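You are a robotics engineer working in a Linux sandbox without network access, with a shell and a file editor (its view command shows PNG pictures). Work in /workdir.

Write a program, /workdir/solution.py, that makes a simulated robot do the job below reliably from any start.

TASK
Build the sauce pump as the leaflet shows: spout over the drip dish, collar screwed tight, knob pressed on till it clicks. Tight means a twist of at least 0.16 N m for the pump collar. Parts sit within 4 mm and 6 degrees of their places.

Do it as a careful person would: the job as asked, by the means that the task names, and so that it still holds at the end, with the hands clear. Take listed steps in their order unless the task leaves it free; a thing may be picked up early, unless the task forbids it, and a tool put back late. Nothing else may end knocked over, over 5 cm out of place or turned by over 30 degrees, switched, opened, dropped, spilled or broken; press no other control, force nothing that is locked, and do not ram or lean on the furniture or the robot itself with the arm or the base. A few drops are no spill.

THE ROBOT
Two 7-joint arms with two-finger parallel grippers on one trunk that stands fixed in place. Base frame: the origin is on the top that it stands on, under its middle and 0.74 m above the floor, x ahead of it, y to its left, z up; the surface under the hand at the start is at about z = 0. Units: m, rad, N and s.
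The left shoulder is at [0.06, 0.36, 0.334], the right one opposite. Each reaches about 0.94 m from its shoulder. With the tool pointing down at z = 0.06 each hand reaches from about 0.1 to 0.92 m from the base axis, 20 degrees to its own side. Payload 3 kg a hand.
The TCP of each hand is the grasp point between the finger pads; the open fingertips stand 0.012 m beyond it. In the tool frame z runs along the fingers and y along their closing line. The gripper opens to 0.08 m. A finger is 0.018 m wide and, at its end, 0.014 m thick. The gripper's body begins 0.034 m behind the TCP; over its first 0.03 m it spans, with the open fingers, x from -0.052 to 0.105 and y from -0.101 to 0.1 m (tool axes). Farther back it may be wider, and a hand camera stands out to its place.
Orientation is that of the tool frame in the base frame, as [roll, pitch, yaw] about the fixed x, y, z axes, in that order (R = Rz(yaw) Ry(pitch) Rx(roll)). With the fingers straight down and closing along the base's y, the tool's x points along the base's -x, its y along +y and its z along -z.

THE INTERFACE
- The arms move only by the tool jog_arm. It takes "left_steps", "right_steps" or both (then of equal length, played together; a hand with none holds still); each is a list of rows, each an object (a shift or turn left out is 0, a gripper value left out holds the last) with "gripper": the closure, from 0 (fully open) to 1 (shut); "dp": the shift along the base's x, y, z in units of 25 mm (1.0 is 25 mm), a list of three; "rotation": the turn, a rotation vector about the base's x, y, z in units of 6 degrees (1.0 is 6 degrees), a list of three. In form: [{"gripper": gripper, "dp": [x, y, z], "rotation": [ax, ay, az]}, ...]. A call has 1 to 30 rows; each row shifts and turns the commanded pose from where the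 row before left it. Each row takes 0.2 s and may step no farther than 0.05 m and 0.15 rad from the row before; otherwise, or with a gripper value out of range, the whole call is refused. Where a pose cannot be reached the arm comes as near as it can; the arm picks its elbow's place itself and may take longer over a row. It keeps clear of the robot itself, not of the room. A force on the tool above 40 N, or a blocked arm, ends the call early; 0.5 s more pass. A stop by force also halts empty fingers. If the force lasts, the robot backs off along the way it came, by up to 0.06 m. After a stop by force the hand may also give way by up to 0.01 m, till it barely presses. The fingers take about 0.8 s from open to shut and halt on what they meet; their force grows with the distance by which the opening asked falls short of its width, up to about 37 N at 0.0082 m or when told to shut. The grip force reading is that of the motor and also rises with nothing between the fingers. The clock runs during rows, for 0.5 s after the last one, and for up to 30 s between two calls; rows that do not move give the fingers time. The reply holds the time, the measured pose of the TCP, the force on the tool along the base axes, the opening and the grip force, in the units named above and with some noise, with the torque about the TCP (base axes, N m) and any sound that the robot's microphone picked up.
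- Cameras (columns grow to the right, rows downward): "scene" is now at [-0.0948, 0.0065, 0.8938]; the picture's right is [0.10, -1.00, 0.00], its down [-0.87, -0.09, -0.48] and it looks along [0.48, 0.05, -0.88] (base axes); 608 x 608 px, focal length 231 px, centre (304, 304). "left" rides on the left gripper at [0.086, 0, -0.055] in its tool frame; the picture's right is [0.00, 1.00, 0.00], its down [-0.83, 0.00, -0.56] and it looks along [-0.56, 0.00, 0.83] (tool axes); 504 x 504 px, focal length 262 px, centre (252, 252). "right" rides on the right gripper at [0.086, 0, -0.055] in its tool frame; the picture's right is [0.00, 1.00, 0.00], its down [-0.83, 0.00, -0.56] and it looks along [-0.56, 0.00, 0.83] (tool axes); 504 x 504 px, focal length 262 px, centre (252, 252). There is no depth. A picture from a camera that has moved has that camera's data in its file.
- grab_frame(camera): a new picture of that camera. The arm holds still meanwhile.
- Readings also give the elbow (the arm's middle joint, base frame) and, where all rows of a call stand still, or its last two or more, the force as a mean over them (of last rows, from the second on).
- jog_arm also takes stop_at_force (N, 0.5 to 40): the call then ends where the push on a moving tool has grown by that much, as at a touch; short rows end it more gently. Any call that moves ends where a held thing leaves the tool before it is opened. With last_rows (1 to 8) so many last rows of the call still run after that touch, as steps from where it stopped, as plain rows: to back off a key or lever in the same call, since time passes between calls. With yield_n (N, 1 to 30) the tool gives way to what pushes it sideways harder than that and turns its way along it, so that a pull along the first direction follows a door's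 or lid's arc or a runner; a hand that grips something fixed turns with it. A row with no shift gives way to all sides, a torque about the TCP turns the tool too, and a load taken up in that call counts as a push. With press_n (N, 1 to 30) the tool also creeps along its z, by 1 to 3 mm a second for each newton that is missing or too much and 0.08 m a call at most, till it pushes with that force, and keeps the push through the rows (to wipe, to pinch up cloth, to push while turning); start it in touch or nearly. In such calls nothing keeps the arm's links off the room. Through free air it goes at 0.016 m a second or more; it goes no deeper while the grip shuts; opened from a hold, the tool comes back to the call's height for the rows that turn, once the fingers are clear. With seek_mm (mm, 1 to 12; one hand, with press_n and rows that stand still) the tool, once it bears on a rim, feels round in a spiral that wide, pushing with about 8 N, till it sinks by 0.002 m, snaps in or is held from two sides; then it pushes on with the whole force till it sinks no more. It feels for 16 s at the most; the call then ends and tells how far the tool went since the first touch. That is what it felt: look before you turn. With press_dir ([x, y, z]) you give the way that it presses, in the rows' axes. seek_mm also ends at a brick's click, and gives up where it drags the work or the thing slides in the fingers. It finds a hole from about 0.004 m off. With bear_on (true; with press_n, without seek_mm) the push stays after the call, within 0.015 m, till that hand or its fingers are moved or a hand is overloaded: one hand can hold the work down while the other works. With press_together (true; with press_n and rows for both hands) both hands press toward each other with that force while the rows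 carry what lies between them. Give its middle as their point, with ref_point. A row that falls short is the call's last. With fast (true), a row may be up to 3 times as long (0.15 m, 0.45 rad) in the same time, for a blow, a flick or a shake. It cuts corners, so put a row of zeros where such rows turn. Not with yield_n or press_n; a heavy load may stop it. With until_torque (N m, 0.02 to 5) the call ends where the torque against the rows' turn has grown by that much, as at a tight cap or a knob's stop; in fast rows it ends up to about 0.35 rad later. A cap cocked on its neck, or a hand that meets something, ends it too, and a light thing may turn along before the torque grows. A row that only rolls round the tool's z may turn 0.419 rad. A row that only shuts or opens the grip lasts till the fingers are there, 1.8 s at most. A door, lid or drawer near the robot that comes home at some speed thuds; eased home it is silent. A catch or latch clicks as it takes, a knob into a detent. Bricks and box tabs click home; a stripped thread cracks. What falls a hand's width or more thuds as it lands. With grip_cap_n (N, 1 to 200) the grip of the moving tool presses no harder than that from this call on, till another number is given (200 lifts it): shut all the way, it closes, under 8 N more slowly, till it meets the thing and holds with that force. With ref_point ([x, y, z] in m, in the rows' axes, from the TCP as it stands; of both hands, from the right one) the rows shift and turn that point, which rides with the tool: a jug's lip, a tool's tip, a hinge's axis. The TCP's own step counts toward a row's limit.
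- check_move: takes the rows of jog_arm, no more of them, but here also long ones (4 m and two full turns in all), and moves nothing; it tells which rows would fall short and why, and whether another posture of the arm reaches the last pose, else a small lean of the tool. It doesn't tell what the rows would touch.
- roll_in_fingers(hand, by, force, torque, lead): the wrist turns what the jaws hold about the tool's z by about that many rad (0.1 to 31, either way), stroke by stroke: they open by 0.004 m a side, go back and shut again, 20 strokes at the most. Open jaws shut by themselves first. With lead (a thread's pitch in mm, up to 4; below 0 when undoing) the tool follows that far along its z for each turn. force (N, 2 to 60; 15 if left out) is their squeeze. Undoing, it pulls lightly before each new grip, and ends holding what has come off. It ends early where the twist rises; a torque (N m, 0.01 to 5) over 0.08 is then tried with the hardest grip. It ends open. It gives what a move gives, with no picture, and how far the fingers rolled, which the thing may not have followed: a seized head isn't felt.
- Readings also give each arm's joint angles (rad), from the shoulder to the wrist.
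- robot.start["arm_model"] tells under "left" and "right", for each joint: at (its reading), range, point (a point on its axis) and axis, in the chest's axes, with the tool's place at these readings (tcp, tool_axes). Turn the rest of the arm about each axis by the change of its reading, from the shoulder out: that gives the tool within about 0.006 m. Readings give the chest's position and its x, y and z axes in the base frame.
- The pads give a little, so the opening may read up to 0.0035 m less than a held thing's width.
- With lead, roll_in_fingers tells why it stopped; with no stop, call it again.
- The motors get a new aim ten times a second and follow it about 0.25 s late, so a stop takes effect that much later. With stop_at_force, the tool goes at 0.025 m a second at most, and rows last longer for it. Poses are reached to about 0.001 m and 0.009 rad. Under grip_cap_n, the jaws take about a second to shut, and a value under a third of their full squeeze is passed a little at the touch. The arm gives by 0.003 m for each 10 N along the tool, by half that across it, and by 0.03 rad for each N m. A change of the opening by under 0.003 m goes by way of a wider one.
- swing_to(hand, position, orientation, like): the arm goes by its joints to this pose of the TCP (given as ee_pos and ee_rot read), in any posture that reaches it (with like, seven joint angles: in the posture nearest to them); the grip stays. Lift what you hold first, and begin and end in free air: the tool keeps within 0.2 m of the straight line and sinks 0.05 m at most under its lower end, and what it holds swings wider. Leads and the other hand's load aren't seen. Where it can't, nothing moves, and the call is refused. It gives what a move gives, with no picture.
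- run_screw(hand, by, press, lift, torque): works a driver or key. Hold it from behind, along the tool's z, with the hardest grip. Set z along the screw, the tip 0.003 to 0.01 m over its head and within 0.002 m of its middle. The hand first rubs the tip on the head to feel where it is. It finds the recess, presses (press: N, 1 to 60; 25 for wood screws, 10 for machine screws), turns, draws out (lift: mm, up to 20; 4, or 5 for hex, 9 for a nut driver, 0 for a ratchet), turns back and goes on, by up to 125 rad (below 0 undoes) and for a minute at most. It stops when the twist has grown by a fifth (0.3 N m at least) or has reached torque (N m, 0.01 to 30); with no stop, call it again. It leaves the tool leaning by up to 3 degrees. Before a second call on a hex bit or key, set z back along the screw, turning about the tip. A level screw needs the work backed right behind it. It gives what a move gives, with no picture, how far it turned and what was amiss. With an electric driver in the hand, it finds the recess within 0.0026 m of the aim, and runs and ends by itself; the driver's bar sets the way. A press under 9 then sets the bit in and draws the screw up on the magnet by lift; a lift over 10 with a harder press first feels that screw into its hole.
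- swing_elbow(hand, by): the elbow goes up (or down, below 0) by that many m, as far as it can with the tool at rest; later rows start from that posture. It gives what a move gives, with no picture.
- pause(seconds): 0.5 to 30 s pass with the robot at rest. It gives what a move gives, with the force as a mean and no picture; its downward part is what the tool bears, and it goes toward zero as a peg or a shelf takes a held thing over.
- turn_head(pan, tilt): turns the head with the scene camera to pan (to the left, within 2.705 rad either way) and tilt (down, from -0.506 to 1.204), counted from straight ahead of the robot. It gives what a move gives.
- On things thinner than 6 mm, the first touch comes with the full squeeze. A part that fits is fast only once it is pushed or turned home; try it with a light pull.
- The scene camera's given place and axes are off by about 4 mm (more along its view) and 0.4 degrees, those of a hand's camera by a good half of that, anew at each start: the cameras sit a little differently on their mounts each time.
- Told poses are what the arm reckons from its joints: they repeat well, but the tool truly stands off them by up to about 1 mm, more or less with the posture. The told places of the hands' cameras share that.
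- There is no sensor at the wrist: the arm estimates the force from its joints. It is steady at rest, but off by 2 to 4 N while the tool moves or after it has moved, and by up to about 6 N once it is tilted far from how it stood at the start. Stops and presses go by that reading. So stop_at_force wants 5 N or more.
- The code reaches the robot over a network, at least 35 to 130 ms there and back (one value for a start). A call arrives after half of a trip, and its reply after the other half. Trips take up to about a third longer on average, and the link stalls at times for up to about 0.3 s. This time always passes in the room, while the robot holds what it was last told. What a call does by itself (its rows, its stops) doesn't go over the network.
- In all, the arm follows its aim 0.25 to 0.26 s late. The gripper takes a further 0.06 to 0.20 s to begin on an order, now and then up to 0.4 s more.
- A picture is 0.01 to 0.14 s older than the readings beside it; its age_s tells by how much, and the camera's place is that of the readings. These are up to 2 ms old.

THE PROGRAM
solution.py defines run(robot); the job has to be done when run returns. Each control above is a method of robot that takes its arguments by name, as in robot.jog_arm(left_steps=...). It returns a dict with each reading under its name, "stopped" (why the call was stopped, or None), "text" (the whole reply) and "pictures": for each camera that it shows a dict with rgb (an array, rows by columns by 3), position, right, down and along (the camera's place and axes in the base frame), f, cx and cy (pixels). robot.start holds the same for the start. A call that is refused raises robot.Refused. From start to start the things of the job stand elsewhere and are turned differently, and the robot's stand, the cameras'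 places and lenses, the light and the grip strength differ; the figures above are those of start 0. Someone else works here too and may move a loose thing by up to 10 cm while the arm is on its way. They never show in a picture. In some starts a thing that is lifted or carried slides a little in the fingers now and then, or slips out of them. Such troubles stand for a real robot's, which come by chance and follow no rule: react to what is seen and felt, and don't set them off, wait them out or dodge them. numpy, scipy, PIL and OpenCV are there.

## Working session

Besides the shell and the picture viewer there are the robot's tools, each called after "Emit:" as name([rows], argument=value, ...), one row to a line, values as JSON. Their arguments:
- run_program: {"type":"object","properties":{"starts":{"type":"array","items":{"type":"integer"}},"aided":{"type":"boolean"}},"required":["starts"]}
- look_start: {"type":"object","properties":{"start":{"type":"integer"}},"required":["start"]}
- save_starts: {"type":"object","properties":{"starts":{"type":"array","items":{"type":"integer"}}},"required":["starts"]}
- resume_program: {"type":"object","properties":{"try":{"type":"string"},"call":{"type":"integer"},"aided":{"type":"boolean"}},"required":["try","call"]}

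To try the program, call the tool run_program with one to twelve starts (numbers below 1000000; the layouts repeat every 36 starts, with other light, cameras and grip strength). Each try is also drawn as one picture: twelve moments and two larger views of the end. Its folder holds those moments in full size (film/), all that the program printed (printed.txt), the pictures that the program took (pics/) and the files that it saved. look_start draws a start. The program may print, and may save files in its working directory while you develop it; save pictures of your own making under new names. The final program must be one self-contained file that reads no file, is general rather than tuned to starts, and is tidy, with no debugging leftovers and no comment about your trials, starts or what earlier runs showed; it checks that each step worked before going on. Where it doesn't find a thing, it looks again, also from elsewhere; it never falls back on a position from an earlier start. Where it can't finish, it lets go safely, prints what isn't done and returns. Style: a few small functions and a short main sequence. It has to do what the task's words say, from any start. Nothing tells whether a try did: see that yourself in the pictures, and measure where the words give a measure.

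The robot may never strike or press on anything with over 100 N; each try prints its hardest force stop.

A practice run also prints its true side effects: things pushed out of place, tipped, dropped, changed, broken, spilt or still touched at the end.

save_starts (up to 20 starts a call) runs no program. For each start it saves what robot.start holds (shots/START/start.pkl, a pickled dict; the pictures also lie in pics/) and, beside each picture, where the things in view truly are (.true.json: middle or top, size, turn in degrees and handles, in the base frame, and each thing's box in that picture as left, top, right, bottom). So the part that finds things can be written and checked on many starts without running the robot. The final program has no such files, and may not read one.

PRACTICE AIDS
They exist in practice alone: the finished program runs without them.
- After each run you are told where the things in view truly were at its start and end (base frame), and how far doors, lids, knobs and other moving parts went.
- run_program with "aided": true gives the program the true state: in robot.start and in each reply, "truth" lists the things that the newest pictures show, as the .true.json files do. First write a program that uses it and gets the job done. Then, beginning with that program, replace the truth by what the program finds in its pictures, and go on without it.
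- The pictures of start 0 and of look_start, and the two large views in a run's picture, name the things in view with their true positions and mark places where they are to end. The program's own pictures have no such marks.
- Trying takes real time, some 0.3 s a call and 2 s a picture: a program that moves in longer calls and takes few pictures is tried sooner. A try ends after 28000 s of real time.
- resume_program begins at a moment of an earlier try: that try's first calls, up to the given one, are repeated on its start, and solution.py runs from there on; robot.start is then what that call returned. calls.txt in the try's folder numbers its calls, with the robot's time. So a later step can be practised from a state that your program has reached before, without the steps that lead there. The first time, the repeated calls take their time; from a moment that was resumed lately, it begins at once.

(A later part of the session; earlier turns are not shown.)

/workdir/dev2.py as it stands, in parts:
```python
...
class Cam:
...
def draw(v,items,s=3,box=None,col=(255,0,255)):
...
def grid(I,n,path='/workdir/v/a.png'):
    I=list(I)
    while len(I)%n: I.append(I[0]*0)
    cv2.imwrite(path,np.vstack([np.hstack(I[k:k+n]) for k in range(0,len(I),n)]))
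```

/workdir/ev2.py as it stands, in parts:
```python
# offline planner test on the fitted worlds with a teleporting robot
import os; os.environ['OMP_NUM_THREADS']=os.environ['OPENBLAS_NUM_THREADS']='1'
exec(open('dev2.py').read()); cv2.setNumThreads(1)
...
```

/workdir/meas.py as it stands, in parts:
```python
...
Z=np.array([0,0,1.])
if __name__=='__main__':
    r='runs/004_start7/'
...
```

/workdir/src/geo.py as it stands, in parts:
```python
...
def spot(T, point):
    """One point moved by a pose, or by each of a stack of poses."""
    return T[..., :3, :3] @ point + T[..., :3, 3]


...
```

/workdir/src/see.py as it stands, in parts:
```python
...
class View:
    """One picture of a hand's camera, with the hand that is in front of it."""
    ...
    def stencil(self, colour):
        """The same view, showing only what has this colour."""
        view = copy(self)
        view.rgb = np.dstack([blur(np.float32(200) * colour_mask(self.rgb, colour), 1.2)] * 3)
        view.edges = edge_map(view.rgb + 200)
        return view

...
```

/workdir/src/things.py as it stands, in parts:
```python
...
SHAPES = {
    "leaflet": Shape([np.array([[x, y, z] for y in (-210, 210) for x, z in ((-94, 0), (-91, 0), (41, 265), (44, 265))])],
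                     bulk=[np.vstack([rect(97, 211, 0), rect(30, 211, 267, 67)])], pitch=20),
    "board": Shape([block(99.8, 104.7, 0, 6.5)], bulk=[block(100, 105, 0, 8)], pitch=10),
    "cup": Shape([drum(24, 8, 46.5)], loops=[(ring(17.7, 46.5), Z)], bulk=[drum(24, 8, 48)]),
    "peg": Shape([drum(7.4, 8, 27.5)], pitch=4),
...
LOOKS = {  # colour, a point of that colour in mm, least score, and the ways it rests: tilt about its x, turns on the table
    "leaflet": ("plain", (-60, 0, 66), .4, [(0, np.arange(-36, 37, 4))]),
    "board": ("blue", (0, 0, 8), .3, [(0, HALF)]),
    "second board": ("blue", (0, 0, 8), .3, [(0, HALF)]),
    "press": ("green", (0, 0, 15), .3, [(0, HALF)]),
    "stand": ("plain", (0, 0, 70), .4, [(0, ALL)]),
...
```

View /workdir/runs/019_start1/film.png

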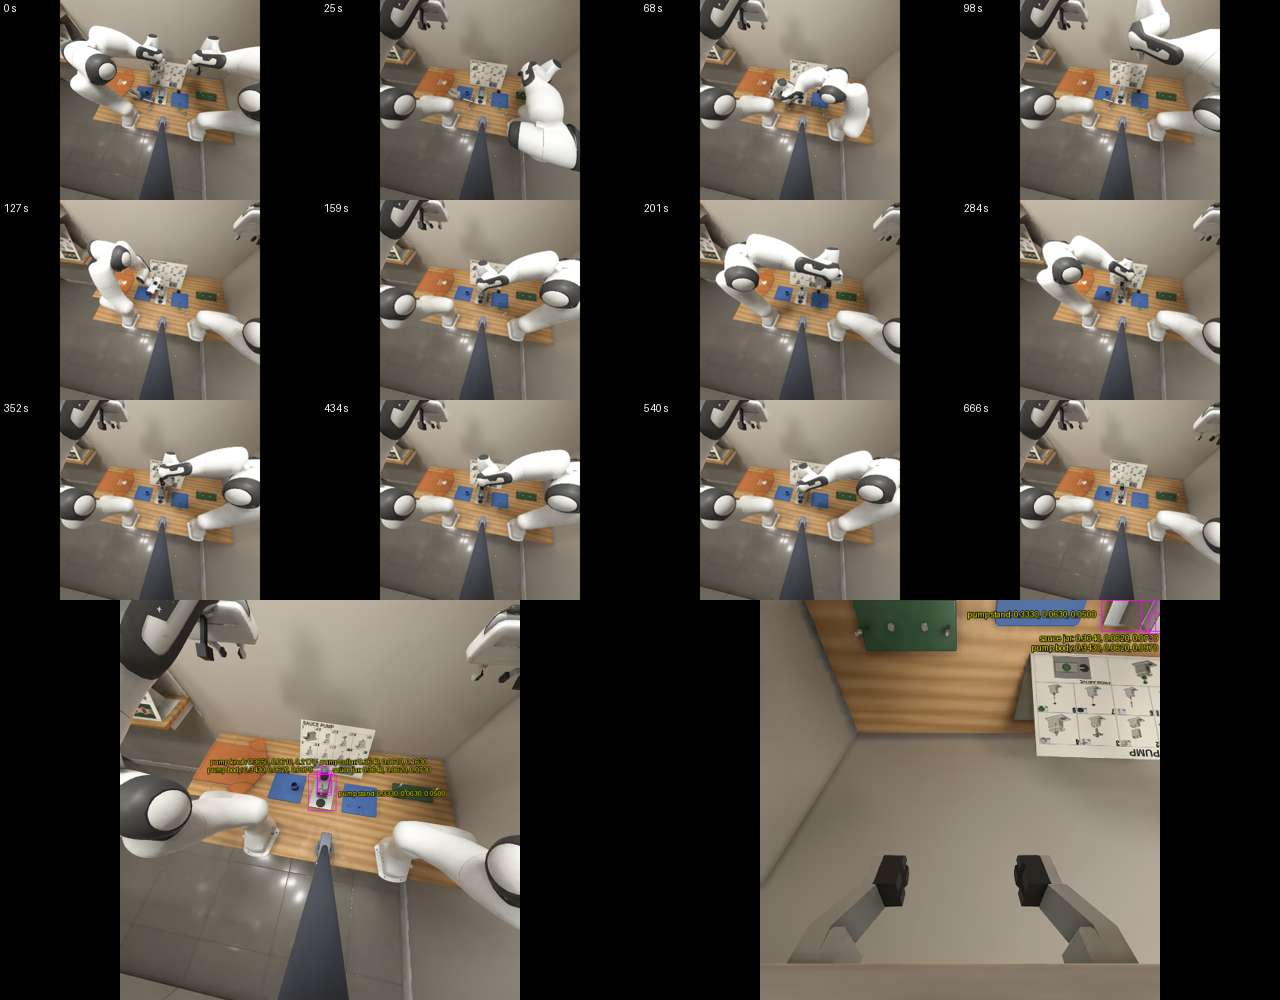

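```bash
cd /workdir; sed -e 's/stopped in row \([0-9]*\) ([a-z]* hand): the \([a-z]*\).*/STOP\1 \2/' -e "s/{'\([a-z_]*\)': /{\1 /" runs/019_start7/printed.txt | sed -n 231,345p | cut -c1-170
```

```text
[196  335.9] #56 sight_load collar moved [ 0.1 -0.   0.1] [0.1 0.1 0. ] sup 0.82 rat 0.39 | err [-0.9  1.3  1.4] tilt 0.1/1 yaw -89/-106.0
[197  342.9]     L swing_to     -> [342.1  89.1 256.2] w45.2 F [ 0.9 -0.4 -0.3]  
[198  342.9] #57 sight_load collar moved [ 0.2  0.2 -0.2] [ 0.1 -0.1  2.8] sup 0.92 rat 0.31 | err [-0.   1.   0.9] tilt 0.4/1 yaw 169/149.0
[198  342.9] #58 sight_built plunger moved [-0.9 -0.5  0. ] [-0.2 -0.3 -0. ] sup 0.51 rat 0.40 | err [0.  0.5 2.5] tilt 1.1/0 yaw -178/113.0
[199  344.1]     L jog_arm 1 [ 2.2 -2.4  0.5]  {stop_at_force 15} -> [344.4  87.3 255.8] w45.2 F [ 0.  -0.2 -0.1]  
[200  345.4]     L jog_arm 1 [  0.2  -0.8 -17.2]  {stop_at_force 8} -> [344.8  86.3 239.2] w45.2 F [0.2 0.1 1.3]  
[201  345.4] #59 sight_load collar moved [ 0.1  0.  -0. ] [ 0.   0.  -0.2] sup 0.92 rat 0.36 | err [0.4 0.3 1.3] tilt 0.1/1 yaw 167/147.0
[201  345.4] #60 sight_built plunger moved [-0.7 -0.7  0.3] [-0.2 -0.   0. ] sup 0.55 rat 0.43 | err [-0.7 -0.2  2.7] tilt 0.9/0 yaw -178/113.0
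[202  346.9]     L jog_arm 1 [-1.1 -0.3  0.4]  {stop_at_force 15} -> [344.2  85.2 239.6] w45.2 F [ 0.5  0.  -0.5]  
[203  349.4]     L jog_arm 3 [ -0.3   0.7 -46.7]  {stop_at_force 8} -> [344.   86.3 192.8] w45.2 F [ 0.4 -0.2  0.5]  
[204  349.4] #61 sight_load collar moved [-0.2 -0.2  0.1] [-0.1  0.  -0.1] sup 0.84 rat 0.53 | err [0.1 1.3 1.6] tilt 0.4/1 yaw 166/147.0
[204  349.4] #62 sight_built body moved [ 3.5 -0.1 -1.4] [ 0.3 -0.4  0.1] sup 0.64 rat 0.51 | err [1.9 1.6 0.3] tilt 0.5/0 yaw -178/-88.0
[205  350.9]     L jog_arm 1 [ 2.   1.3 -1.2]  {stop_at_force 15} -> [345.9  87.5 192. ] w45.2 F [ 0.1 -0.5  0. ]  
[206  352.1]     L jog_arm 1 [ -0.2   0.3 -12.5]  {stop_at_force 8} -> [345.5  87.4 184.5] w45.2 F [-1.7  1.4 -1.7] STOP1 force
[207  358.8]     L jog_arm 2 [0 0 0]  {press_n 8, 'press_dir': [0, 0, -1], 'seek_mm': 4} -> [340.1  85.4 181. ] w45.2 F [1.5 0.6 1.6] stopped in row 2 (left hand): it san
[208  359.6]     L jog_arm 1 [ 0.   0.  -1.5]  {stop_at_force 8} -> [340.2  85.4 181. ] w45.2 F [0.5 1.2 4.8]  
[209  361.0]     L jog_arm 1 [0 0 0] 0.2975 {grip_cap_n 200} -> [340.1  85.4 180.9] w56.2 F [ 0.4 -0.4  1. ]  
[210  364.4]     L jog_arm 4 [-14.9 -10.1  67.7]  {stop_at_force 20} -> [324.9  74.9 246.7] w56.2 F [ 0.4  0.2 -1.4]  
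[211  364.4] #63 sight_built collar moved [-5.  -2.4 -0. ] [-0.   0.   0.1] sup 0.78 rat 0.73 | err [1.1 1.3 0.3] tilt 0.0/0 yaw -178/147.0
Mishap: the collar sits 6 mm and 0 degrees off its place.
[211  364.4] choose collar 4.3s ('right', 'axis', array([-0., -0., -1.]), 'open', 64, np.float64(0.79))
[212  371.5]     L swing_to     -> [432.2 361.2 644.5] w56.2 F [-0.3 -1.8  0.5]  
[213  372.7]     R jog_arm 1 [0 0 0] 0.19999999999999996 {grip_cap_n 200} -> [ 433.4 -359.6  643.8] w64.2 F [-0.1  0.7  1. ]  
[214  374.6]     R swing_to     -> [342.   85.7 255.5] w64.2 F [1.6 0.  0.6]  
[215  374.6] #64 sight collar moved [ 0.2 -1.7 -0.2] [-0.3 -0.  -0. ] sup 0.76 rat 0.68 | err [ 1.3 -0.4  0.1] tilt 0.3/0 yaw -178/147.0
[216  376.0]     R jog_arm 1 [ -1.1  -1.7 -15.2]  {stop_at_force 15} -> [341.2  83.9 240.1] w64.2 F [0.3 0.1 0.2]  
[217  378.8]     R jog_arm 3 [  0.   -0.3 -54.8]  {stop_at_force 10} -> [341.   83.9 185.2] w64.2 F [-0.7 -0.9  0.5]  
[218  380.5]     R jog_arm 1 [0 0 0] 1.0 {grip_cap_n 200} -> [341.1  83.9 185.2] w45.2 F [-0.6 -0.5  0.2]  
[219  380.5] #65 sight_load collar moved [ 0.1 -0.4 -0.4] [-0.2  0.1  0. ] sup 0.70 rat 0.67 | err [ 0.2 -0.8  0.1] tilt 0.7/0 yaw -178/147.0
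[220  384.3]     R jog_arm 4 [ 0.   0.  74.3]  {stop_at_force 25} -> [341.2  83.5 260.4] w45.2 F [ 0.3 -0.2 -1.1]  
[221  384.3] #66 sight_load collar moved [ 0.3  0.7 -0.6] [ 0.9 -0.7  7.4] sup 0.72 rat 0.64 | err [ 0.5 -0.3 -0.2] tilt 0.7/0 yaw -171/147.0
[222  385.6]     R swing_to     -> [347.3  87.3 260.6] w45.2 F [ 0.4 -0.4  0. ]  
[223  385.6] #67 sight_load collar moved [-0.1 -0.4  0.5] [-0.8  0.4  1.5] sup 0.75 rat 0.68 | err [ 0.3 -0.6  0.3] tilt 0.5/0 yaw -162/154.0
[223  385.6] #68 sight_built plunger moved [-1.5 -2.7 -0.9] [-0.6 -1.3 -5.7] sup 0.49 rat 0.38 | err [ 1.8 -0.9  1.8] tilt 1.3/0 yaw 176/114.0
[224  387.0]     R jog_arm 2 [-5.7 -3.7  0.5]  {stop_at_force 15} -> [341.   84.4 261.4] w45.2 F [ 0.4  0.2 -0.3]  
[225  388.3]     R jog_arm 1 [  0.4  -0.5 -17.9]  {stop_at_force 8} -> [341.7  84.2 243.4] w45.2 F [0.4 0.6 0.7]  
[226  388.3] #69 sight_load collar moved [ 0.1  0.3 -0.3] [ 0.4 -0.1  0.1] sup 0.71 rat 0.62 | err [ 1.  -1.   0.4] tilt 0.8/1 yaw -169/147.0
[226  388.3] #70 sight_built plunger moved [-0.2  0.3 -0.2] [0.1 0.2 0. ] sup 0.51 rat 0.39 | err [ 1.7 -0.6  1.6] tilt 1.1/0 yaw 176/114.0
[227  389.6]     R jog_arm 1 [-0.2  0.3  1.2]  {stop_at_force 15} -> [341.4  83.5 245.2] w45.2 F [1.5 0.7 0.4]  
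[228  392.1]     R jog_arm 3 [  0.    0.5 -47.6]  {stop_at_force 8} -> [341.3  84.7 196.8] w45.2 F [0.6 0.7 0.3]  
[229  392.1] #71 sight_load collar moved [-0.  -0.1  0.1] [-0.3  0.1  0.1] sup 0.70 rat 0.68 | err [ 0.8 -1.1 -0.2] tilt 0.5/0 yaw -169/147.0
[229  392.1] #72 sight_built body moved [-4.2 -3.  -1.2] [ 0.1 -0.6  0. ] sup 0.80 rat 0.63 | err [ 1.7  0.6 -1. ] tilt 1.0/0 yaw -178/-88.0
[230  393.9]     R jog_arm 2 [-0.7 -0.6 -0.5]  {stop_at_force 15} -> [340.5  84.4 197.1] w45.2 F [ 0.3  0.6 -0.6]  
[231  395.3]     R jog_arm 1 [  0.4   0.1 -12.9]  {stop_at_force 8} -> [341.1  84.6 185.7] w45.2 F [-0.7  0.   1.4] STOP1 force
[232  396.3]     R jog_arm 1 [0 0 0] 0.2975 {grip_cap_n 200} -> [341.1  84.6 185.6] w56.2 F [-0.7 -0.2  0.9]  
[233  399.7]     R jog_arm 4 [ 0.1  0.4 70. ]  {stop_at_force 20} -> [340.7  84.4 255.9] w56.2 F [-0.2 -0.5 -0.8]  
[234  399.7] #73 sight_built collar moved [ 0.3 -0.3  0.6] [-0.  0.  0.] sup 0.78 rat 0.73 | err [ 0.4 -0.7 -0.1] tilt 0.0/0 yaw -178/153.0
[234  399.7] ===== tighten collar
[235  401.3]     R jog_arm 1 [0 0 0] 0.275 {grip_cap_n 200} -> [340.5  84.4 255.4] w58.1 F [ 0.  -0.7 -0.4]  
[236  403.0]     R swing_to     -> [341.7  84.7 250.8] w58.1 F [-0.1  0.7  0.3]  
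[237  403.0] #74 sight_built body moved [0.1 0.5 0.2] [-0.   0.  -0.2] sup 0.78 rat 0.63 | err [ 1.8  1.  -0.8] tilt 1.0/0 yaw -179/-88.0
[238  404.3]     R jog_arm 1 [ -0.3   0.2 -10. ]  {stop_at_force 15} -> [341.1  84.9 240.5] w58.1 F [-0.2  1.   0.8]  
[239  405.5]     R jog_arm 1 [  0.1   0.1 -14.8]  {stop_at_force 15} -> [341.6  85.4 226.1] w58.1 F [0.  0.6 0.3]  
[240  405.5] #75 sight_built body moved [ 0.1 -0.2  0.1] [-0.1  0.1  0.2] sup 0.78 rat 0.63 | err [ 1.9  0.8 -0.7] tilt 0.9/0 yaw -178/-88.0
[241  406.8]     R jog_arm 1 [ -0.2  -0.3 -10. ]  {stop_at_force 15} -> [341.7  85.  216.1] w58.1 F [0.7 0.7 0. ]  
[242  408.5]     R jog_arm 2 [ -0.3  -0.1 -30.3]  {stop_at_force 15} -> [340.6  84.8 185.3] w58.1 F [0.1 1.3 0.5]  
[243  411.1]     R jog_arm 10 [ 0.8  0.1 -9.5]  {stop_at_force 5} -> [342.2  85.1 179.7] w58.1 F [-0.4  0.6  0.3] STOP10 force
[244  411.9]     R jog_arm 1 [0.  0.  0.5]  {stop_at_force 15} -> [342.2  85.1 179.7] w58.1 F [-0.1  0.5  0.1]  
[245  413.2]     R jog_arm 1 [0 0 0] 0.30000000000000004 {grip_cap_n 200} -> [342.1  85.3 179.8] w56.2 F [ 0.7 -0.3  0.4]  
[246  415.1]     R jog_arm 7 [0 0 0]   -> [341.4  85.2 179.8] w56.2 F [0.4 1.5 0.3]  
[247  416.8]     R jog_arm 1 [0 0 0] 1.0 {grip_cap_n 200} -> [341.4  85.2 179.9] w45.2 F [1.1 0.8 0.2]  
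[248  418.6]     R jog_arm 24 [0 0 0]  {until_torque 0.2} -> [341.6  85.2 179.7] w45.2 F [1.  1.2 1. ] STOP5 torque
[249  419.8]     R jog_arm 1 [0 0 0] 0.30000000000000004 {grip_cap_n 200} -> [341.6  85.2 179.8] w56.2 F [0.7 0.4 1.3]  
[250  420.6]     R jog_arm 1 [0 0 0]   -> [341.6  85.2 179.8] w56.2 F [0.7 0.2 1.2]  
[251  422.0]     R jog_arm 1 [0 0 0] 1.0 {grip_cap_n 200} -> [341.6  85.2 179.8] w45.2 F [0.7 0.2 1. ]  
[252  428.2]     R jog_arm 18 [0 0 0]  {until_torque 0.3} -> [341.9  85.8 179.7] w45.2 F [ 1.5  0.  -0.5]  
[253  429.7]     R jog_arm 1 [0 0 0] 0.2975 {grip_cap_n 200} -> [341.9  85.8 179.8] w56.2 F [ 0.3  0.1 -0.2]  
[254  433.1]     R jog_arm 4 [ 0.4 -0.  70. ]  {stop_at_force 20} -> [341.3  85.1 249.9] w56.2 F [-0.4  0.3 -0.5]  
Mishap: the collar doesn't get tight.
[255  434.4]     R jog_arm 1 [0 0 0] 0.275 {grip_cap_n 200} -> [341.3  85.1 249.8] w58.1 F [-0.6  0.1 -0.2]  
[256  436.4]     R swing_to     -> [341.5  84.8 250.8] w58.1 F [ 0.4 -0.1  0.8]  
[257  436.4] #76 sight_built body moved [ 1.1  0.8 -0.1] [-0.   0.  -1.3] sup 0.78 rat 0.61 | err [ 1.9  0.6 -0.8] tilt 0.8/0 yaw -180/-89.0
[258  437.7]     R jog_arm 1 [  0.8   0.4 -10. ]  {stop_at_force 15} -> [342.5  85.5 241. ] w58.1 F [0.1 1.2 0.7]  
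[259  438.9]     R jog_arm 1 [  0.   -0.2 -15.3]  {stop_at_force 15} -> [342.6  85.7 225.7] w58.1 F [0.6 0.2 0.6]  
[260  438.9] #77 sight_built body moved [-0.2  0.1  0.5] [-0.1  0.  -0. ] sup 0.78 rat 0.62 | err [ 1.8  0.7 -0.3] tilt 0.8/0 yaw -180/-89.0
[261  440.2]     R jog_arm 1 [ -0.3  -0.4 -10. ]  {stop_at_force 15} -> [342.8  84.6 216.4] w58.1 F [1.5 1.  0.4]  
[262  442.0]     R jog_arm 2 [ -0.5   0.8 -30.1]  {stop_at_force 15} -> [341.4  86.3 185.5] w58.1 F [1.2 0.1 1.6]  
[263  444.5]     R jog_arm 10 [ 0.9 -0.9 -9.2]  {stop_at_force 5} -> [342.8  85.7 180.5] w58.1 F [0.7 0.5 1.4] STOP9 force
[264  445.2]     R jog_arm 1 [0.  0.  0.5]  {stop_at_force 15} -> [342.8  85.7 180.5] w58.1 F [0.8 0.6 1.1]  
[265  446.5]     R jog_arm 1 [0 0 0] 0.30000000000000004 {grip_cap_n 200} -> [342.9  85.9 181.2] w56.2 F [0.7 0.1 0.2]  
[266  448.5]     R jog_arm 7 [0 0 0]   -> [343.3  85.3 181.5] w56.2 F [ 2.   0.  -0.1]  
[267  450.0]     R jog_arm 1 [0 0 0] 1.0 {grip_cap_n 200} -> [342.9  85.3 181.4] w45.2 F [0.7 0.4 0.6]  
[268  453.8]     R jog_arm 24 [0 0 0]  {until_torque 0.2} -> [342.9  86.  180.4] w45.2 F [-0.3  0.   0.1] STOP12 torque
[269  454.7]     R jog_arm 1 [0 0 0] 0.30000000000000004 {grip_cap_n 200} -> [343.   86.  180.6] w56.2 F [0.9 0.  0. ]  
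[270  455.5]     R jog_arm 1 [0 0 0]   -> [342.9  86.  180.6] w56.2 F [ 0.9  0.  -0.3]  
[271  457.0]     R jog_arm 1 [0 0 0] 1.0 {grip_cap_n 200} -> [343.   86.  180.8] w45.2 F [ 0.3  0.1 -1. ]  
[272  461.2]     R jog_arm 18 [0 0 0]  {until_torque 0.3} -> [342.6  85.7 180.6] w45.2 F [ 1.2 -0.4  1.2]  
[273  462.7]     R jog_arm 1 [0 0 0] 0.2975 {grip_cap_n 200} -> [342.5  85.7 180.6] w56.2 F [ 1.2 -0.1  0.4]  
[274  466.0]     R jog_arm 4 [-0.5  0.4 70. ]  {stop_at_force 20} -> [342.2  86.  250.4] w56.2 F [ 0.4  0.5 -0.8]  
Mishap: the collar doesn't get tight.
[275  467.5]     R jog_arm 1 [0 0 0] 0.275 {grip_cap_n 200} -> [342.3  86.  250.6] w58.1 F [ 0.8  0.6 -0.9]  
[276  469.0]     R swing_to     -> [342.9  86.2 251.7] w58.1 F [-0.2  0.8 -0.2]  
[277  469.0] #78 sight_built body moved [ 0.5 -0.8 -0.2] [-0.  -0.   1.4] sup 0.79 rat 0.61 | err [ 2.2  0.9 -0.4] tilt 0.8/0 yaw -178/-88.0
[278  470.3]     R jog_arm 1 [  0.   -1.2 -10. ]  {stop_at_force 15} -> [342.8  85.1 241.5] w58.1 F [0.4 0.  0.5]  
[279  471.5]     R jog_arm 1 [  0.    0.1 -15.4]  {stop_at_force 15} -> [343.1  84.7 226.3] w58.1 F [ 0.2 -0.3  0.1]  
[280  471.5] #79 sight_built body moved [-0.2 -0.3 -0.2] [-0.1  0.   0. ] sup 0.77 rat 0.61 | err [ 2.   0.6 -0.7] tilt 0.8/0 yaw -178/-88.0
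[281  472.8]     R jog_arm 1 [ -0.4   0.5 -10. ]  {stop_at_force 15} -> [342.9  85.4 215.9] w58.1 F [0.8 0.2 1. ]  
[282  474.5]     R jog_arm 2 [ -0.4  -0.5 -30.1]  {stop_at_force 15} -> [342.1  84.3 186.1] w58.1 F [1.3 0.3 0.6]  
[283  477.1]     R jog_arm 11 [  0.4   0.6 -10.3]  {stop_at_force 5} -> [342.2  86.1 180. ] w58.1 F [-0.7  0.   0.6] STOP10 force
[284  477.8]     R jog_arm 1 [0.  0.  0.5]  {stop_at_force 15} -> [342.2  86.1 180.1] w58.1 F [-1.   0.1  0.9]  
[285  479.0]     R jog_arm 1 [0 0 0] 0.30000000000000004 {grip_cap_n 200} -> [342.3  85.2 180.1] w56.2 F [-0.4  1.   0.5]  
[286  481.0]     R jog_arm 7 [0 0 0]   -> [342.   85.5 180.2] w56.2 F [ 0.   0.8 -0.5]  
[287  482.5]     R jog_arm 1 [0 0 0] 1.0 {grip_cap_n 200} -> [341.9  85.6 180.2] w44.8 F [-0.4  1.  -0.5]  
[288  484.9]     R jog_arm 24 [0 0 0]  {until_torque 0.2} -> [341.8  86.  179.9] w44.8 F [-0.8 -0.7  1. ] STOP8 torque
[289  486.4]     R jog_arm 1 [0 0 0] 0.30000000000000004 {grip_cap_n 200} -> [341.9  86.  180. ] w55.9 F [-0.6 -0.1  1. ]  
[290  487.2]     R jog_arm 1 [0 0 0]   -> [341.8  86.  180. ] w55.9 F [-0.4  0.   1.2]  
[291  488.7]     R jog_arm 1 [0 0 0] 1.0 {grip_cap_n 200} -> [341.8  86.  180. ] w44.8 F [-0.6 -0.3  1.2]  
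[292  494.1]     R jog_arm 18 [0 0 0]  {until_torque 0.3} -> [341.6  86.7 179.8] w44.8 F [0.8 0.3 0.2]  
[293  495.1]     R jog_arm 1 [0 0 0] 0.3025 {grip_cap_n 200} -> [341.6  86.7 179.9] w55.9 F [0.4 0.3 0.4]  
[294  498.4]     R jog_arm 4 [ 0.4 -0.4 70. ]  {stop_at_force 20} -> [341.9  85.7 249.8] w55.9 F [ 1.8 -0.1 -0.8]  
Mishap: the collar doesn't get tight.
[295  499.8]     R jog_arm 1 [0 0 0] 0.275 {grip_cap_n 200} -> [342.   85.9 249.6] w57.8 F [ 1.4  0.  -0.7]  
[296  501.1]     R swing_to     -> [343.6  85.6 250.6] w57.8 F [0.4 0.4 0.2]  
[297  501.1] #80 sight_built body moved [-0.   2.  -0.1] [-0.   0.  -2.1] sup 0.78 rat 0.63 | err [ 2.   0.6 -0.7] tilt 0.7/0 yaw 180/-90.0
[298  502.4]     R jog_arm 1 [ -1.2   0.6 -10. ]  {stop_at_force 15} -> [341.8  86.  241.6] w57.8 F [0.6 0.6 0.6]  
```

```bash
cd /workdir; sed -e 's/stopped in row \([0-9]*\) ([a-z]* hand): the \([a-z]*\).*/STOP\1 \2/' -e "s/{'\([a-z_]*\)': /{\1 /" runs/019_start1/printed.txt | grep -E "=====|Mishap|STOP|choose|torque|heard" | cut -c1-170
```

```text
[  1    1.8] ===== install jar
[ 25   35.3] choose jar 0.6s ('right', 'axis', array([ 0.13,  0.48, -0.87]), 'open', 76, np.float64(0.9))
[ 43   89.8]     R jog_arm 5 [ -0.3   0.5 -93.1]  {stop_at_force 8} -> [364.6  63.4 122.6] w57.6 F [-0.2  1.  -0.2] STOP5 force
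[ 46   94.6] ===== install body
[ 46   94.6] choose body 0.9s ('left', 'axis', array([-0.26, -0.  , -0.96]), 'open', 53, np.float64(3.23))
[ 67  130.0]     L jog_arm 1 [  0.5  -0.1 -16.7]  {stop_at_force 8} -> [366.1  71.8 167.8] w32.8 F [ 1.8  0.7 -1.2] STOP1 force
[ 70  134.9] ===== install ball
[ 70  134.9] choose ball 2.5s ('right', 'axis', array([ 0., -0., -1.]), 'open', 34, np.float64(0.86))
[ 89  164.7]     R jog_arm 1 [0 0 0] 0.6825 {grip_cap_n 200} -> [362.1  63.3 183.7] w25.6 F [ 0.1 -0.2  1.2]  ['heard: thud']
[ 90  168.0] ===== install spring
[ 90  168.0] choose spring 5.8s ('left', 'axis', array([-0.5 , -0.04, -0.87]), 'open', 44, np.float64(0.9))
[ 95  181.1] choose spring 5.6s ('left', 'axis', array([-0.45, -0.13, -0.88]), 'open', 44, np.float64(0.91))
[112  207.3]     L jog_arm 3 [ -0.9   0.  -56.4]  {stop_at_force 8} -> [355.9  62.  228. ] w25.2 F [-0.5 -1.4  1.7] STOP1 force
[121  215.3]     L jog_arm 3 [ -1.    0.3 -56.1]  {stop_at_force 8} -> [356.7  64.3 227.8] w25.2 F [ 0.4 -1.   0.2] STOP1 force
[123  231.2]     L jog_arm 1 [ 0.   0.  -4.2]  {stop_at_force 8} -> [355.8  64.  182.6] w24.5 F [-0.4 -1.9  0.3] STOP1 force
[132  241.3]     L jog_arm 3 [ -0.8  -0.7 -55.6]  {stop_at_force 8} -> [362.9  63.7 220.7] w24.5 F [-0.2 -0.4  0.8] STOP1 force
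[134  259.5]     L jog_arm 2 [  0.    0.  -35.5]  {stop_at_force 8} -> [358.4  59.3 210.3] w24.5 F [-1.  -2.2  1. ] STOP1 force
[143  269.9]     L jog_arm 3 [  0.2   0.  -56. ]  {stop_at_force 8} -> [361.2  61.9 209.6] w24.5 F [0.9 0.5 1.2] STOP3 force
[146  285.3]     L jog_arm 1 [0 0 0] 0.5562499999999999 {grip_cap_n 200} -> [360.9  60.3 188. ] w35.6 F [ 0.4 -0.9  0.5]  ['heard: thud']
[147  288.7] ===== install plunger
[147  288.7] choose plunger 5.5s ('left', 'axis', array([-0.13,  0.22, -0.97]), 'open', 30, np.float64(0.62))
[167  324.7] ===== install collar
[167  324.7] choose collar 3.0s ('right', 'axis', array([-0., -0., -1.]), 'open', 64, np.float64(0.61))
[186  355.0]     R jog_arm 3 [ -0.7   0.3 -47. ]  {stop_at_force 8} -> [374.1  56.8 217.4] w44.6 F [ 0.8  1.  -0.3] STOP3 force
[196  366.9]     R jog_arm 3 [  0.2   0.2 -46.8]  {stop_at_force 8} -> [364.4  57.4 217.2] w44.6 F [-0.1  0.8  1. ] STOP3 force
[198  370.6]     R jog_arm 1 [  0.   0. -11.]  {stop_at_force 8} -> [365.7  59.6 205.7] w44.6 F [-0.5  0.6  0.7] STOP1 force
[208  382.4]     R jog_arm 3 [ -0.2   0.  -47.2]  {stop_at_force 8} -> [361.1  59.3 218.5] w44.6 F [-0.5  0.5  0.2] STOP3 force
[213  393.2]     R jog_arm 1 [ -0.5  -0.2 -11.2]  {stop_at_force 8} -> [366.   62.7 181.5] w44.6 F [0.3 0.2 2. ] STOP1 force
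[216  398.0] ===== tighten collar
[225  409.0]     R jog_arm 11 [ -0.2   0.1 -10.2]  {stop_at_force 5} -> [365.3  61.8 180.1] w58.3 F [ 0.8 -0.8  1.7] STOP9 force
[230  417.1]     R jog_arm 24 [0 0 0]  {until_torque 0.2} -> [364.4  61.7 180.1] w44.6 F [-1.3  0.  -0.5] STOP8 torque
[234  425.4]     R jog_arm 18 [0 0 0]  {until_torque 0.3} -> [364.8  62.1 180. ] w44.6 F [0.3 0.2 0.7]  
Mishap: the collar doesn't get tight.
[245  442.2]     R jog_arm 10 [-0.2  0.7 -9.3]  {stop_at_force 5} -> [365.8  61.8 180.3] w57.6 F [-0.2  0.8  1.1] STOP9 force
[250  450.9]     R jog_arm 24 [0 0 0]  {until_torque 0.2} -> [364.9  61.5 180.3] w44.6 F [-1.6  0.6  0.4] STOP9 torque
[254  459.4]     R jog_arm 18 [0 0 0]  {until_torque 0.3} -> [365.1  61.8 180.2] w44.6 F [-0.3 -0.4  0.8] STOP15 torque
[266  476.0]     R jog_arm 11 [ -0.4  -0.3 -10.4]  {stop_at_force 5} -> [365.5  61.5 180.1] w58.0 F [-0.7 -0.4  2.6] STOP9 force
[271  486.3]     R jog_arm 24 [0 0 0]  {until_torque 0.8} -> [365.9  61.1 181.3] w45.0 F [0.6 0.5 5.5]  
Mishap: the collar sits 6 mm and 5 degrees off its place.
[284  506.5]     R jog_arm 11 [  0.1  -0.3 -10.5]  {stop_at_force 5} -> [364.9  60.1 180.3] w58.0 F [ 0.  -0.3  0.4] STOP8 force
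[289  514.8]     R jog_arm 24 [0 0 0]  {until_torque 0.2} -> [365.2  60.6 180.2] w45.0 F [ 0.4  1.5 -1.2] STOP9 torque
[293  523.8]     R jog_arm 18 [0 0 0]  {until_torque 0.3} -> [365.3  60.9 180.2] w45.0 F [0.3 0.8 0.5]  
Mishap: the collar doesn't get tight.
[304  539.5]     R jog_arm 11 [ -0.   -0.  -10.3]  {stop_at_force 5} -> [365.6  60.5 180.4] w58.0 F [-1.   0.4  2.4] STOP8 force
[309  552.0]     R jog_arm 24 [0 0 0]  {until_torque 0.2} -> [365.4  60.9 180.7] w44.6 F [-0.2  0.2  0.3]  
[313  564.0]     R jog_arm 24 [0 0 0]  {until_torque 0.2} -> [365.3  61.1 180.6] w44.6 F [-0.7  1.2  0.6] STOP17 torque
[317  572.1]     R jog_arm 18 [0 0 0]  {until_torque 0.3} -> [365.6  61.  180.2] w44.6 F [-1.5  0.1 -0.1]  
Mishap: the collar doesn't get tight.
[328  588.2]     R jog_arm 11 [ -0.2  -0.3 -10.4]  {stop_at_force 5} -> [364.6  60.6 180.2] w58.3 F [-0.4 -0.3  0.2] STOP9 force
[333  602.9]     R jog_arm 24 [0 0 0]  {until_torque 0.2} -> [364.5  60.  180.4] w45.0 F [1.4 0.6 0.5]  
[337  614.8]     R jog_arm 24 [0 0 0]  {until_torque 0.2} -> [364.3  60.5 180.7] w43.9 F [-1.7  0.7  1. ] STOP19 torque
[341  621.6]     R jog_arm 18 [0 0 0]  {until_torque 0.3} -> [364.2  61.4 180.3] w43.6 F [-0.4 -0.3  0.8] STOP11 torque
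[344  626.0] ===== install knob
[344  626.0] choose knob 3.6s ('left', 'axis', array([-0.27,  0.06, -0.96]), 'open', 56, np.float64(0.72))
[365  658.2]     L jog_arm 5 [0 0 0]  {press_n 10, 'press_dir': [0, 0, -1]} -> [364.3  62.7 225.7] w36.7 F [-1. -1. 10.]  ['heard: snap']
```

```bash
cd /workdir; cat > lg <<'EOF'
#!/bin/bash
# lg run start from to [grep]
sed -e 's/stopped in row \([0-9]*\) ([a-z]* hand): the \([a-z]*\) .*\(now\|got\|one\)/STOP\1 \2/' -e "s/{'\([a-z_]*\)': /{\1 /" -e 's/stop_at_force/saf/; s/grip_cap_n/cap/; s/jog_arm/jog/; s/  */ /g; s/\[ /[/g; s/ \]/]/g; s/\(\.[0-9][0-9][0-9]\)[0-9]*/\1/g; s/\[0 0 0\]//; s/sight_/s_/' runs/*$1_start$2/printed.txt | awk -v a=${3:-0} -v b=${4:-9999} '{ if ($0 ~ /^\[[0-9]+ /) n=substr($1,2)+0; if (n>=a && n<=b) print }' | grep -E "${5:-.}" | cut -c1-${W:-190}
EOF
chmod +x lg; ./lg 019 1 50 146 | grep -v swing_to
```

```text
[52 105.6] #8 sight body moved [-0.2 -0. 0.6] [-0.4 -0.9 0.2] sup 0.71 rat 0.60 | err [-0. 1.3 0.5] tilt 86.9/87 yaw 171/-80.0
[53 107.1] L jog 1 [-4.9 -0.3 -13.2] {saf 15} -> [251.4 145.7 98.1] w52.9 F [0.4 -1. -0.1] 
[54 109.9] L jog 3 [-13.7 -1. -53.4] {saf 10} -> [237.2 144.5 44.1] w52.9 F [-1. -0.5 0.1] 
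[55 111.5] L jog 1  1.0 {cap 200} -> [236.9 144.6 44.1] w32.8 F [-0.2 -0.5 0.] 
[56 111.5] #9 s_load body moved [-3. -0.2 -0.] [0.5 1.1 -0.] sup 0.72 rat 0.61 | err [0.1 0.1 0.1] tilt 87.2/87 yaw 171/-83.0
[57 114.8] L jog 4 [0. 0. 60.] {saf 25} -> [237.2 145. 104.3] w32.8 F [0.6 -1.6 -3.5] 
[58 114.8] #10 s_load body moved [-0.1 0.5 0.5] [0.3 -0. 0.] sup 0.72 rat 0.53 | err [-0.6 0.8 1.] tilt 87.7/87 yaw 171/-83.0
[62 120.9] #11 s_load body moved [-0.2 -0.6 0.2] [-0.4 0.1 0.2] sup 0.67 rat 0.12 | err [0.1 1.6 1.4] tilt 0.3/1 yaw 178/-92.0
[62 120.9] #12 s_built jar moved [0. 0. 0.] [0. 0. 0.] sup 0.00 rat 0.00 | err [-2.6 0.3 -1.9] tilt 0.3/0 yaw 178/-92.0
[63 122.0] L jog 1 [-0.1 -1.1 0.1] {saf 15} -> [363.9 76.3 279.4] w32.8 F [0.6 -1.8 -1.5] 
[64 126.9] L jog 6 [0. 0. -108.7] {saf 8} -> [363.7 76.5 170.8] w32.8 F [0.4 0.2 -1.6] 
[65 126.9] #13 s_load body moved [-0.3 4.2 -6.5] [0.8 1.7 0.9] sup 0.79 rat 0.07 | err [-0.7 5.2 -5.3] tilt 1.8/1 yaw 179/-92.0
[65 126.9] #14 s_built jar moved [3.3 -0.7 3.] [-0.1 0.1 -0.1] sup 1.02 rat 0.06 | err [0.6 -0.5 1.1] tilt 0.4/0 yaw 178/-92.0
[66 128.5] L jog 1 [2.5 -4.6 11.3] {saf 15} -> [365.3 72.1 181.5] w32.8 F [-0.4 -0.7 -3.2] 
[67 130.0] L jog 1 [0.5 -0.1 -16.7] {saf 8} -> [366.1 71.8 167.8] w32.8 F [1.8 0.7 -1.2] STOP1 force 
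[68 131.5] L jog 1  0.452 {cap 200} -> [366.1 71.8 167.7] w43.6 F [1.5 0.4 0.1] 
[69 134.9] L jog 4 [21. 66.8 -0.6] {saf 20} -> [387.6 139.2 167.] w43.6 F [-0.9 0.2 0.] 
[70 134.9] #15 s_built body moved [-2.4 0.9 -1.] [-0.1 0.1 0.1] sup 0.87 rat 0.25 | err [0.1 1.1 0.4] tilt 0.2/0 yaw 178/-92.0
[70 134.9] ===== install ball
[70 134.9] choose ball 2.5s ('right', 'axis', array([0., -0., -1.]), 'open', 34, np.float64(0.86))
[72 143.6] R jog 1  0.575 {cap 200} -> [432.7 -360.5 644.1] w33.5 F [-0.1 -1.5 0.1] 
[74 146.0] #16 sight ball moved [-0.1 1.9 -0.] [0. 0.1 0.] sup 0.54 rat 0.39 | err [-0.4 0.3 -0.1] tilt 0.1/0 yaw -2/-149.0
[75 147.4] R jog 1 [-1. 2.4 -14.8] {saf 15} -> [457.4 -63.7 69.9] w33.5 F [0.2 -0.2 1.3] 
[76 150.2] R jog 3 [0.2 -0. -55.5] {saf 10} -> [458.1 -63.7 13.7] w33.5 F [-0.2 -0.4 1.9] 
[77 151.2] R jog 1  1.0 {cap 200} -> [458.1 -63.6 13.7] w14.4 F [0.2 -0.3 2.] 
[78 151.2] #17 s_load ball moved [-0.7 0. 0.1] [0. 0.1 0.] sup 0.55 rat 0.45 | err [-0.5 0.6 -0.5] tilt 0.4/1 yaw -2/-149.0
[79 154.4] R jog 4 [0. 0. 60.] {saf 25} -> [458.2 -63.2 74.7] w14.4 F [-0.2 1.2 -0.6] 
[80 154.4] #18 s_load ball moved [-0.4 0.1 0.4] [0. 0.1 0.] sup 0.61 rat 0.43 | err [-1. 0.9 -0.4] tilt 0.5/1 yaw -2/-149.0
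[83 158.6] #19 s_load ball moved [-0. 0.5 -0.5] [11.1 -1.5 6.5] sup 0.64 rat 0.60 | err [1.3 -1.4 -0.2] tilt 11.6/1 yaw 110/-44.0
[83 158.6] #20 s_built body moved [1.9 -1.3 -0.6] [0.1 -0.6 -0.4] sup 0.74 rat 0.62 | err [2.1 -0.2 -0.2] tilt 0.4/0 yaw 178/-92.0
[84 160.1] R jog 3 [0.9 -1.3 -0.9] {saf 15} -> [362.7 64.3 209.5] w14.4 F [-0.3 0.7 0.8] 
[85 161.4] R jog 1 [-0.6 -0.4 -18.] {saf 8} -> [361.9 63.6 191.6] w14.4 F [0.5 -1. 0.5] 
[86 161.4] #21 s_load ball moved [0.1 0.2 -0.2] [0. 0. 0.] sup 0.58 rat 0.57 | err [1. -1.2 -0.4] tilt 0.2/11 yaw 103/-50.0
[86 161.4] #22 s_built body moved [0.2 0.3 -0.6] [0.5 -0.1 -0.1] sup 0.76 rat 0.63 | err [2.3 0.2 -0.8] tilt 0.7/0 yaw 178/-92.0
[87 162.8] R jog 1 [0.1 -0.1 1.] {saf 15} -> [362.2 63.2 192.3] w14.4 F [0.2 -1. -0.2] 
[88 163.7] R jog 1 [-0. 0.1 -8.2] {saf 8} -> [362. 63.3 183.6] w14.4 F [-0.7 -0.4 1.1] 
[89 164.7] R jog 1  0.682 {cap 200} -> [362.1 63.3 183.7] w25.6 F [0.1 -0.2 1.2] ['heard: thud']
[90 168.0] R jog 4 [2.5 12.7 68.8] {saf 20} -> [363.6 76.2 252.7] w25.6 F [0.6 0. -1.3] 
[90 168.0] ===== install spring
[90 168.0] choose spring 5.8s ('left', 'axis', array([-0.5 , -0.04, -0.87]), 'open', 44, np.float64(0.9))
[92 176.6] L jog 1  0.450 {cap 200} -> [432.1 360.9 644.] w43.6 F [0. -1.2 -0.2] 
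[95 181.1] #23 sight spring moved [-8. 2. -4.2] [-0.1 -1.7 9.4] sup 0.68 rat 0.65 | err [-6.8 1.5 -4.6] tilt 2.1/0 yaw 12/80.0
[95 181.1] choose spring 5.6s ('left', 'axis', array([-0.45, -0.13, -0.88]), 'open', 44, np.float64(0.91))
[96 187.8] L jog 1  0.450 {cap 200} -> [195.8 -224. 128.3] w43.6 F [0.4 -0.2 -0.6] 
[98 188.8] #24 sight spring moved [0.6 -1.4 -0.] [0.8 -0.4 1.] sup 0.64 rat 0.61 | err [-6.2 0.2 -4.6] tilt 2.5/0 yaw 13/80.0
[99 190.3] L jog 1 [-7. -5.1 -13.2] {saf 15} -> [176.9 -220.5 112.1] w43.6 F [-0.5 -0.3 -0.9] 
[100 193.0] L jog 3 [-24.2 -7.1 -49.] {saf 10} -> [152.3 -228. 63.] w43.6 F [-1.1 -1.6 -0.2] 
[101 195.0] L jog 1  1.0 {cap 12} -> [152.4 -228. 63.] w25.2 F [-1.5 -1.7 -0.1] 
[102 195.0] #25 s_load spring moved [2. 0.4 3.3] [-1.2 4.5 0.4] sup 0.45 rat 0.36 | err [-3.4 0.3 -1.5] tilt 2.4/0 yaw 14/80.0
[103 198.2] L jog 4 [0. 0. 60.] {saf 25} -> [152. -227.9 122.5] w25.2 F [-0.3 -0.5 -0.7] 
[104 198.2] #26 s_load spring moved [0.4 0.6 1.1] [0.4 -0.5 0.3] sup 0.40 rat 0.33 | err [-3.3 0.7 0.4] tilt 1.9/0 yaw 14/80.0
[107 202.0] #27 s_load spring moved [0.1 0.5 -0.1] [0.6 0.2 0.8] sup 0.34 rat 0.25 | err [-3.9 1.6 0.3] tilt 0.8/2 yaw 14/79.0
[107 202.0] #28 s_built body moved [-3.6 1.5 0.1] [-0.3 0.8 0.] sup 0.74 rat 0.57 | err [-1.3 1.6 -0.7] tilt 0.3/0 yaw 178/-92.0
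[108 203.2] L jog 1 [-2.9 0.3 -0.3] {saf 15} -> [355.6 62.4 252.2] w25.2 F [0.7 -1. 0.3] 
[109 204.7] L jog 1 [0.3 0. -18.] {saf 8} -> [355.2 61.9 233.8] w25.2 F [0.9 -1.5 0.9] 
[110 204.7] #29 s_load spring moved [0.2 0. -0.6] [0. 0.1 0.1] sup 0.41 rat 0.32 | err [-3.4 1.5 -1.2] tilt 0.6/2 yaw 13/78.0
[110 204.7] #30 s_built body moved [-0.2 -0.2 0.2] [-0.2 0.2 -0.] sup 0.76 rat 0.59 | err [-1.5 1.5 -0.5] tilt 0.5/0 yaw 178/-92.0
[111 206.1] L jog 1 [0.7 0.3 2.3] {saf 15} -> [356.6 62.4 236.3] w25.2 F [0.4 -1.4 0.8] 
[112 207.3] L jog 3 [-0.9 0. -56.4] {saf 8} -> [355.9 62. 228.] w25.2 F [-0.5 -1.4 1.7] STOP1 force 
[113 209.0] L jog 2 [0. 0. 25.3] {saf 25} -> [355.8 62.4 253.7] w25.2 F [-0.4 -2.1 0.8] 
[114 209.0] #31 s_load spring moved [-0.8 -0.1 1.7] [-0.2 0.1 -0.2] sup 0.29 rat 0.21 | err [-3.9 1.4 0.1] tilt 0.5/3 yaw 13/79.0
[116 210.3] #32 s_load spring moved [-0.1 -0.3 0.7] [-0.5 -0.3 -0.6] sup 0.38 rat 0.30 | err [-3.7 1.6 0.3] tilt 0.4/2 yaw -3/64.0
[116 210.3] #33 s_built body moved [2. 0.6 1.2] [0. -0.1 0.1] sup 0.80 rat 0.64 | err [0.5 2.1 0.7] tilt 0.3/0 yaw 178/-92.0
[117 211.5] L jog 1 [2. -0.6 0.] {saf 15} -> [358.3 63.7 251.9] w25.2 F [-1.1 -0.7 0.9] 
[118 212.8] L jog 1 [0. 0.3 -18.1] {saf 8} -> [357.9 64.2 233.6] w25.2 F [0.1 -0.7 0.8] 
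[119 212.8] #34 s_load spring moved [0.5 -0.3 -0.] [-0.4 -0.4 -0.6] sup 0.44 rat 0.37 | err [-2.6 1.9 0.1] tilt 0.7/2 yaw -3/65.0
[119 212.8] #35 s_built body moved [-0.8 0.1 -0.4] [0.1 -0. -0.] sup 0.79 rat 0.62 | err [-0.3 2.2 0.3] tilt 0.3/0 yaw 178/-92.0
[120 214.1] L jog 1 [-0.7 0. 0.8] {saf 15} -> [358. 63.6 234.5] w25.2 F [0.3 -0.9 -0.5] 
[121 215.3] L jog 3 [-1. 0.3 -56.1] {saf 8} -> [356.7 64.3 227.8] w25.2 F [0.4 -1. 0.2] STOP1 force 
[122 230.1] L jog 2  {press_n 8, 'press_dir': [0, 0, -1], 'seek_mm': 4} -> [355.7 64.1 182.6] w24.5 F [0. -2. 0.7] stopped in row 2 (left hand): it sank and bears again, or is held from two 
[123 231.2] L jog 1 [0. 0. -4.2] {saf 8} -> [355.8 64. 182.6] w24.5 F [-0.4 -1.9 0.3] STOP1 force 
[124 234.5] L jog 4 [0. 0. 68.4] {saf 25} -> [355.6 64.7 251.4] w24.5 F [-0.8 -0.6 -0.8] 
[125 234.5] #36 s_load spring moved [0.6 0.1 0.4] [-0.2 -0.8 -0.1] sup 0.27 rat 0.14 | err [-1.8 1.7 -6.] tilt 0.4/5 yaw -2/74.0
[127 235.9] #37 s_load spring moved [-6.7 -1.8 1.1] [-0.6 3.4 0.8] sup 0.35 rat 0.19 | err [-8.7 -0.4 -4.8] tilt 3.8/4 yaw 14/90.0
[127 235.9] #38 s_built body moved [1.2 -0. -0.3] [-0.1 0.1 0.1] sup 0.77 rat 0.63 | err [-1.1 1.1 -0.] tilt 0.4/0 yaw 178/-92.0
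[128 237.2] L jog 1 [7.1 0.5 -1.4] {saf 15} -> [363.6 64.5 250.3] w24.5 F [-1.4 -1.6 0.1] 
[129 238.5] L jog 1 [0.2 0.1 -18.4] {saf 8} -> [363.4 64.7 231.7] w24.5 F [0.1 -1.4 0.4] 
[130 238.5] #39 s_load spring moved [0.5 0.5 0.] [-0.5 -0.1 -2.3] sup 0.33 rat 0.16 | err [-7.8 -0.3 -5.7] tilt 0.6/8 yaw 10/89.0
[130 238.5] #40 s_built body moved [-0.7 -0.2 -0.4] [-0.1 0.1 0.] sup 0.75 rat 0.58 | err [-1.8 0.9 -0.4] tilt 0.5/0 yaw 178/-92.0
[131 239.9] L jog 1 [-0.8 -0.6 0.9] {saf 15} -> [363.6 64.5 232.1] w24.5 F [0.1 -1.3 1.] 
[132 241.3] L jog 3 [-0.8 -0.7 -55.6] {saf 8} -> [362.9 63.7 220.7] w24.5 F [-0.2 -0.4 0.8] STOP1 force 
[133 258.5] L jog 2  {press_n 8, 'press_dir': [0, 0, -1], 'seek_mm': 4} -> [358.2 59.1 212.] w24.5 F [-1.4 0.1 5.4] 
[134 259.5] L jog 2 [0. 0. -35.5] {saf 8} -> [358.4 59.3 210.3] w24.5 F [-1. -2.2 1.] STOP1 force 
[135 261.7] L jog 2 [0. 0. 39.5] {saf 25} -> [358.1 59.2 251.2] w24.5 F [-1. -2. 0.4] 
[136 261.7] #41 s_load spring moved [0.6 -0.1 -2.5] [0.9 -1.2 0.5] sup 0.25 rat 0.09 | err [-5.9 -0.6 -18.5] tilt 1.7/13 yaw 15/93.0
[138 263.4] #42 s_load spring moved [-0.7 -0.6 0.1] [-0.5 0.5 -0.8] sup 0.24 rat 0.13 | err [-7.5 2.1 -18.7] tilt 0.5/11 yaw -18/61.0
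[138 263.4] #43 s_built body moved [2.5 -1.4 0.4] [0.2 0. 0.7] sup 0.72 rat 0.36 | err [-1.3 2.5 -0.] tilt 0.6/0 yaw 179/-92.0
[139 264.6] L jog 1 [3.1 -2.3 0.2] {saf 15} -> [365.2 62.5 252.] w24.5 F [-0.8 -2.9 -1.] 
[140 265.9] L jog 1 [0.4 0.1 -17.8] {saf 8} -> [366.1 62.7 234.7] w24.5 F [0.8 -1.9 0.] 
[141 265.9] #44 s_load spring moved [2.7 0.5 -8.8] [0.9 1.3 2.3] sup 0.28 rat 0.14 | err [-3.8 3.3 -27.9] tilt 1.8/11 yaw -14/63.0
[141 265.9] #45 s_built body moved [-0.3 0.1 0.3] [0.1 -0.4 -0.2] sup 0.70 rat 0.50 | err [-1.6 2.7 0.2] tilt 0.3/0 yaw 178/-92.0
[142 267.5] L jog 1 [-4.9 0.1 9.8] {saf 15} -> [361.2 62.6 244.4] w24.5 F [1.2 -1.6 -1.1] 
[143 269.9] L jog 3 [0.2 0. -56.] {saf 8} -> [361.2 61.9 209.6] w24.5 F [0.9 0.5 1.2] STOP3 force 
[144 283.5] L jog 2  {press_n 8, 'press_dir': [0, 0, -1], 'seek_mm': 4} -> [360.9 60.1 182.3] w24.5 F [0.9 0.5 2.7] stopped in row 2 (left hand): it sank and bears again, or is held from two
[145 284.3] L jog 1 [0. 0. 6.1] {saf 8} -> [360.9 60.3 188.1] w24.5 F [0.6 -0.8 0.4] 
[146 285.3] L jog 1  0.556 {cap 200} -> [360.9 60.3 188.] w35.6 F [0.4 -0.9 0.5] ['heard: thud']
```

```bash
cd /workdir; cat > rl.py <<'EOF'
import os; os.environ['OMP_NUM_THREADS']=os.environ['OPENBLAS_NUM_THREADS']='1'
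exec(open('/workdir/dev2.py').read())
_L={}
def runlog(r,s):
    if (r,s) not in _L: _L[r,s]=pickle.load(open(glob.glob(f'/workdir/runs/*{r}_start{s}/log.pkl')[0],'rb'))
    return _L[r,s]
def pview(pic,mount=np.eye(4),screens=()):
    c=Cam(pic['hand']); c.mount=mount; c.opening=pic['opening']
    v=View(dict(pic,rgb=cv2.imdecode(pic['png'],1)),c); v.screens+= [(SHAPES[n],T) for n,T in screens]; v.truth=pic['truth']; return v
def entry(r,s,k):
    LOG,pics,_=runlog(r,s); e=LOG[k]; return e,[pview(pics[i],m,sc) for i,m,sc in e['views']]
if __name__=='__main__' and sys.argv[0].endswith('rl.py'):
    I=[]
    for a in sys.argv[1:]:
        r,s,ks=a.split(':')
        for k in ks.split(','):
            raw=k.endswith('r'); st=k.endswith('s'); k=int(k.rstrip('rs')); e,V=entry(r,s,k); v=V[-1]; sh=SHAPES[e['name']]
            if st: v=v.stencil(LOOKS[e['name']][0])
            im=draw(v,[] if raw else [(sh,e['P'])],float(os.environ.get('S',1.6)),(spot(e['P'],sh.middle),420)).astype(np.uint8)
            cv2.putText(im,f'{s}#{k}',(5,20),0,.6,(0,255,255),2); I.append(im)
    grid(I,min(len(I),int(os.environ.get('N',3))))
EOF
rm -f v/a.png; python3 rl.py 019:1:23,25,27,29,29s,36 019:7:23,26,29
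```

```text
(no output)
```

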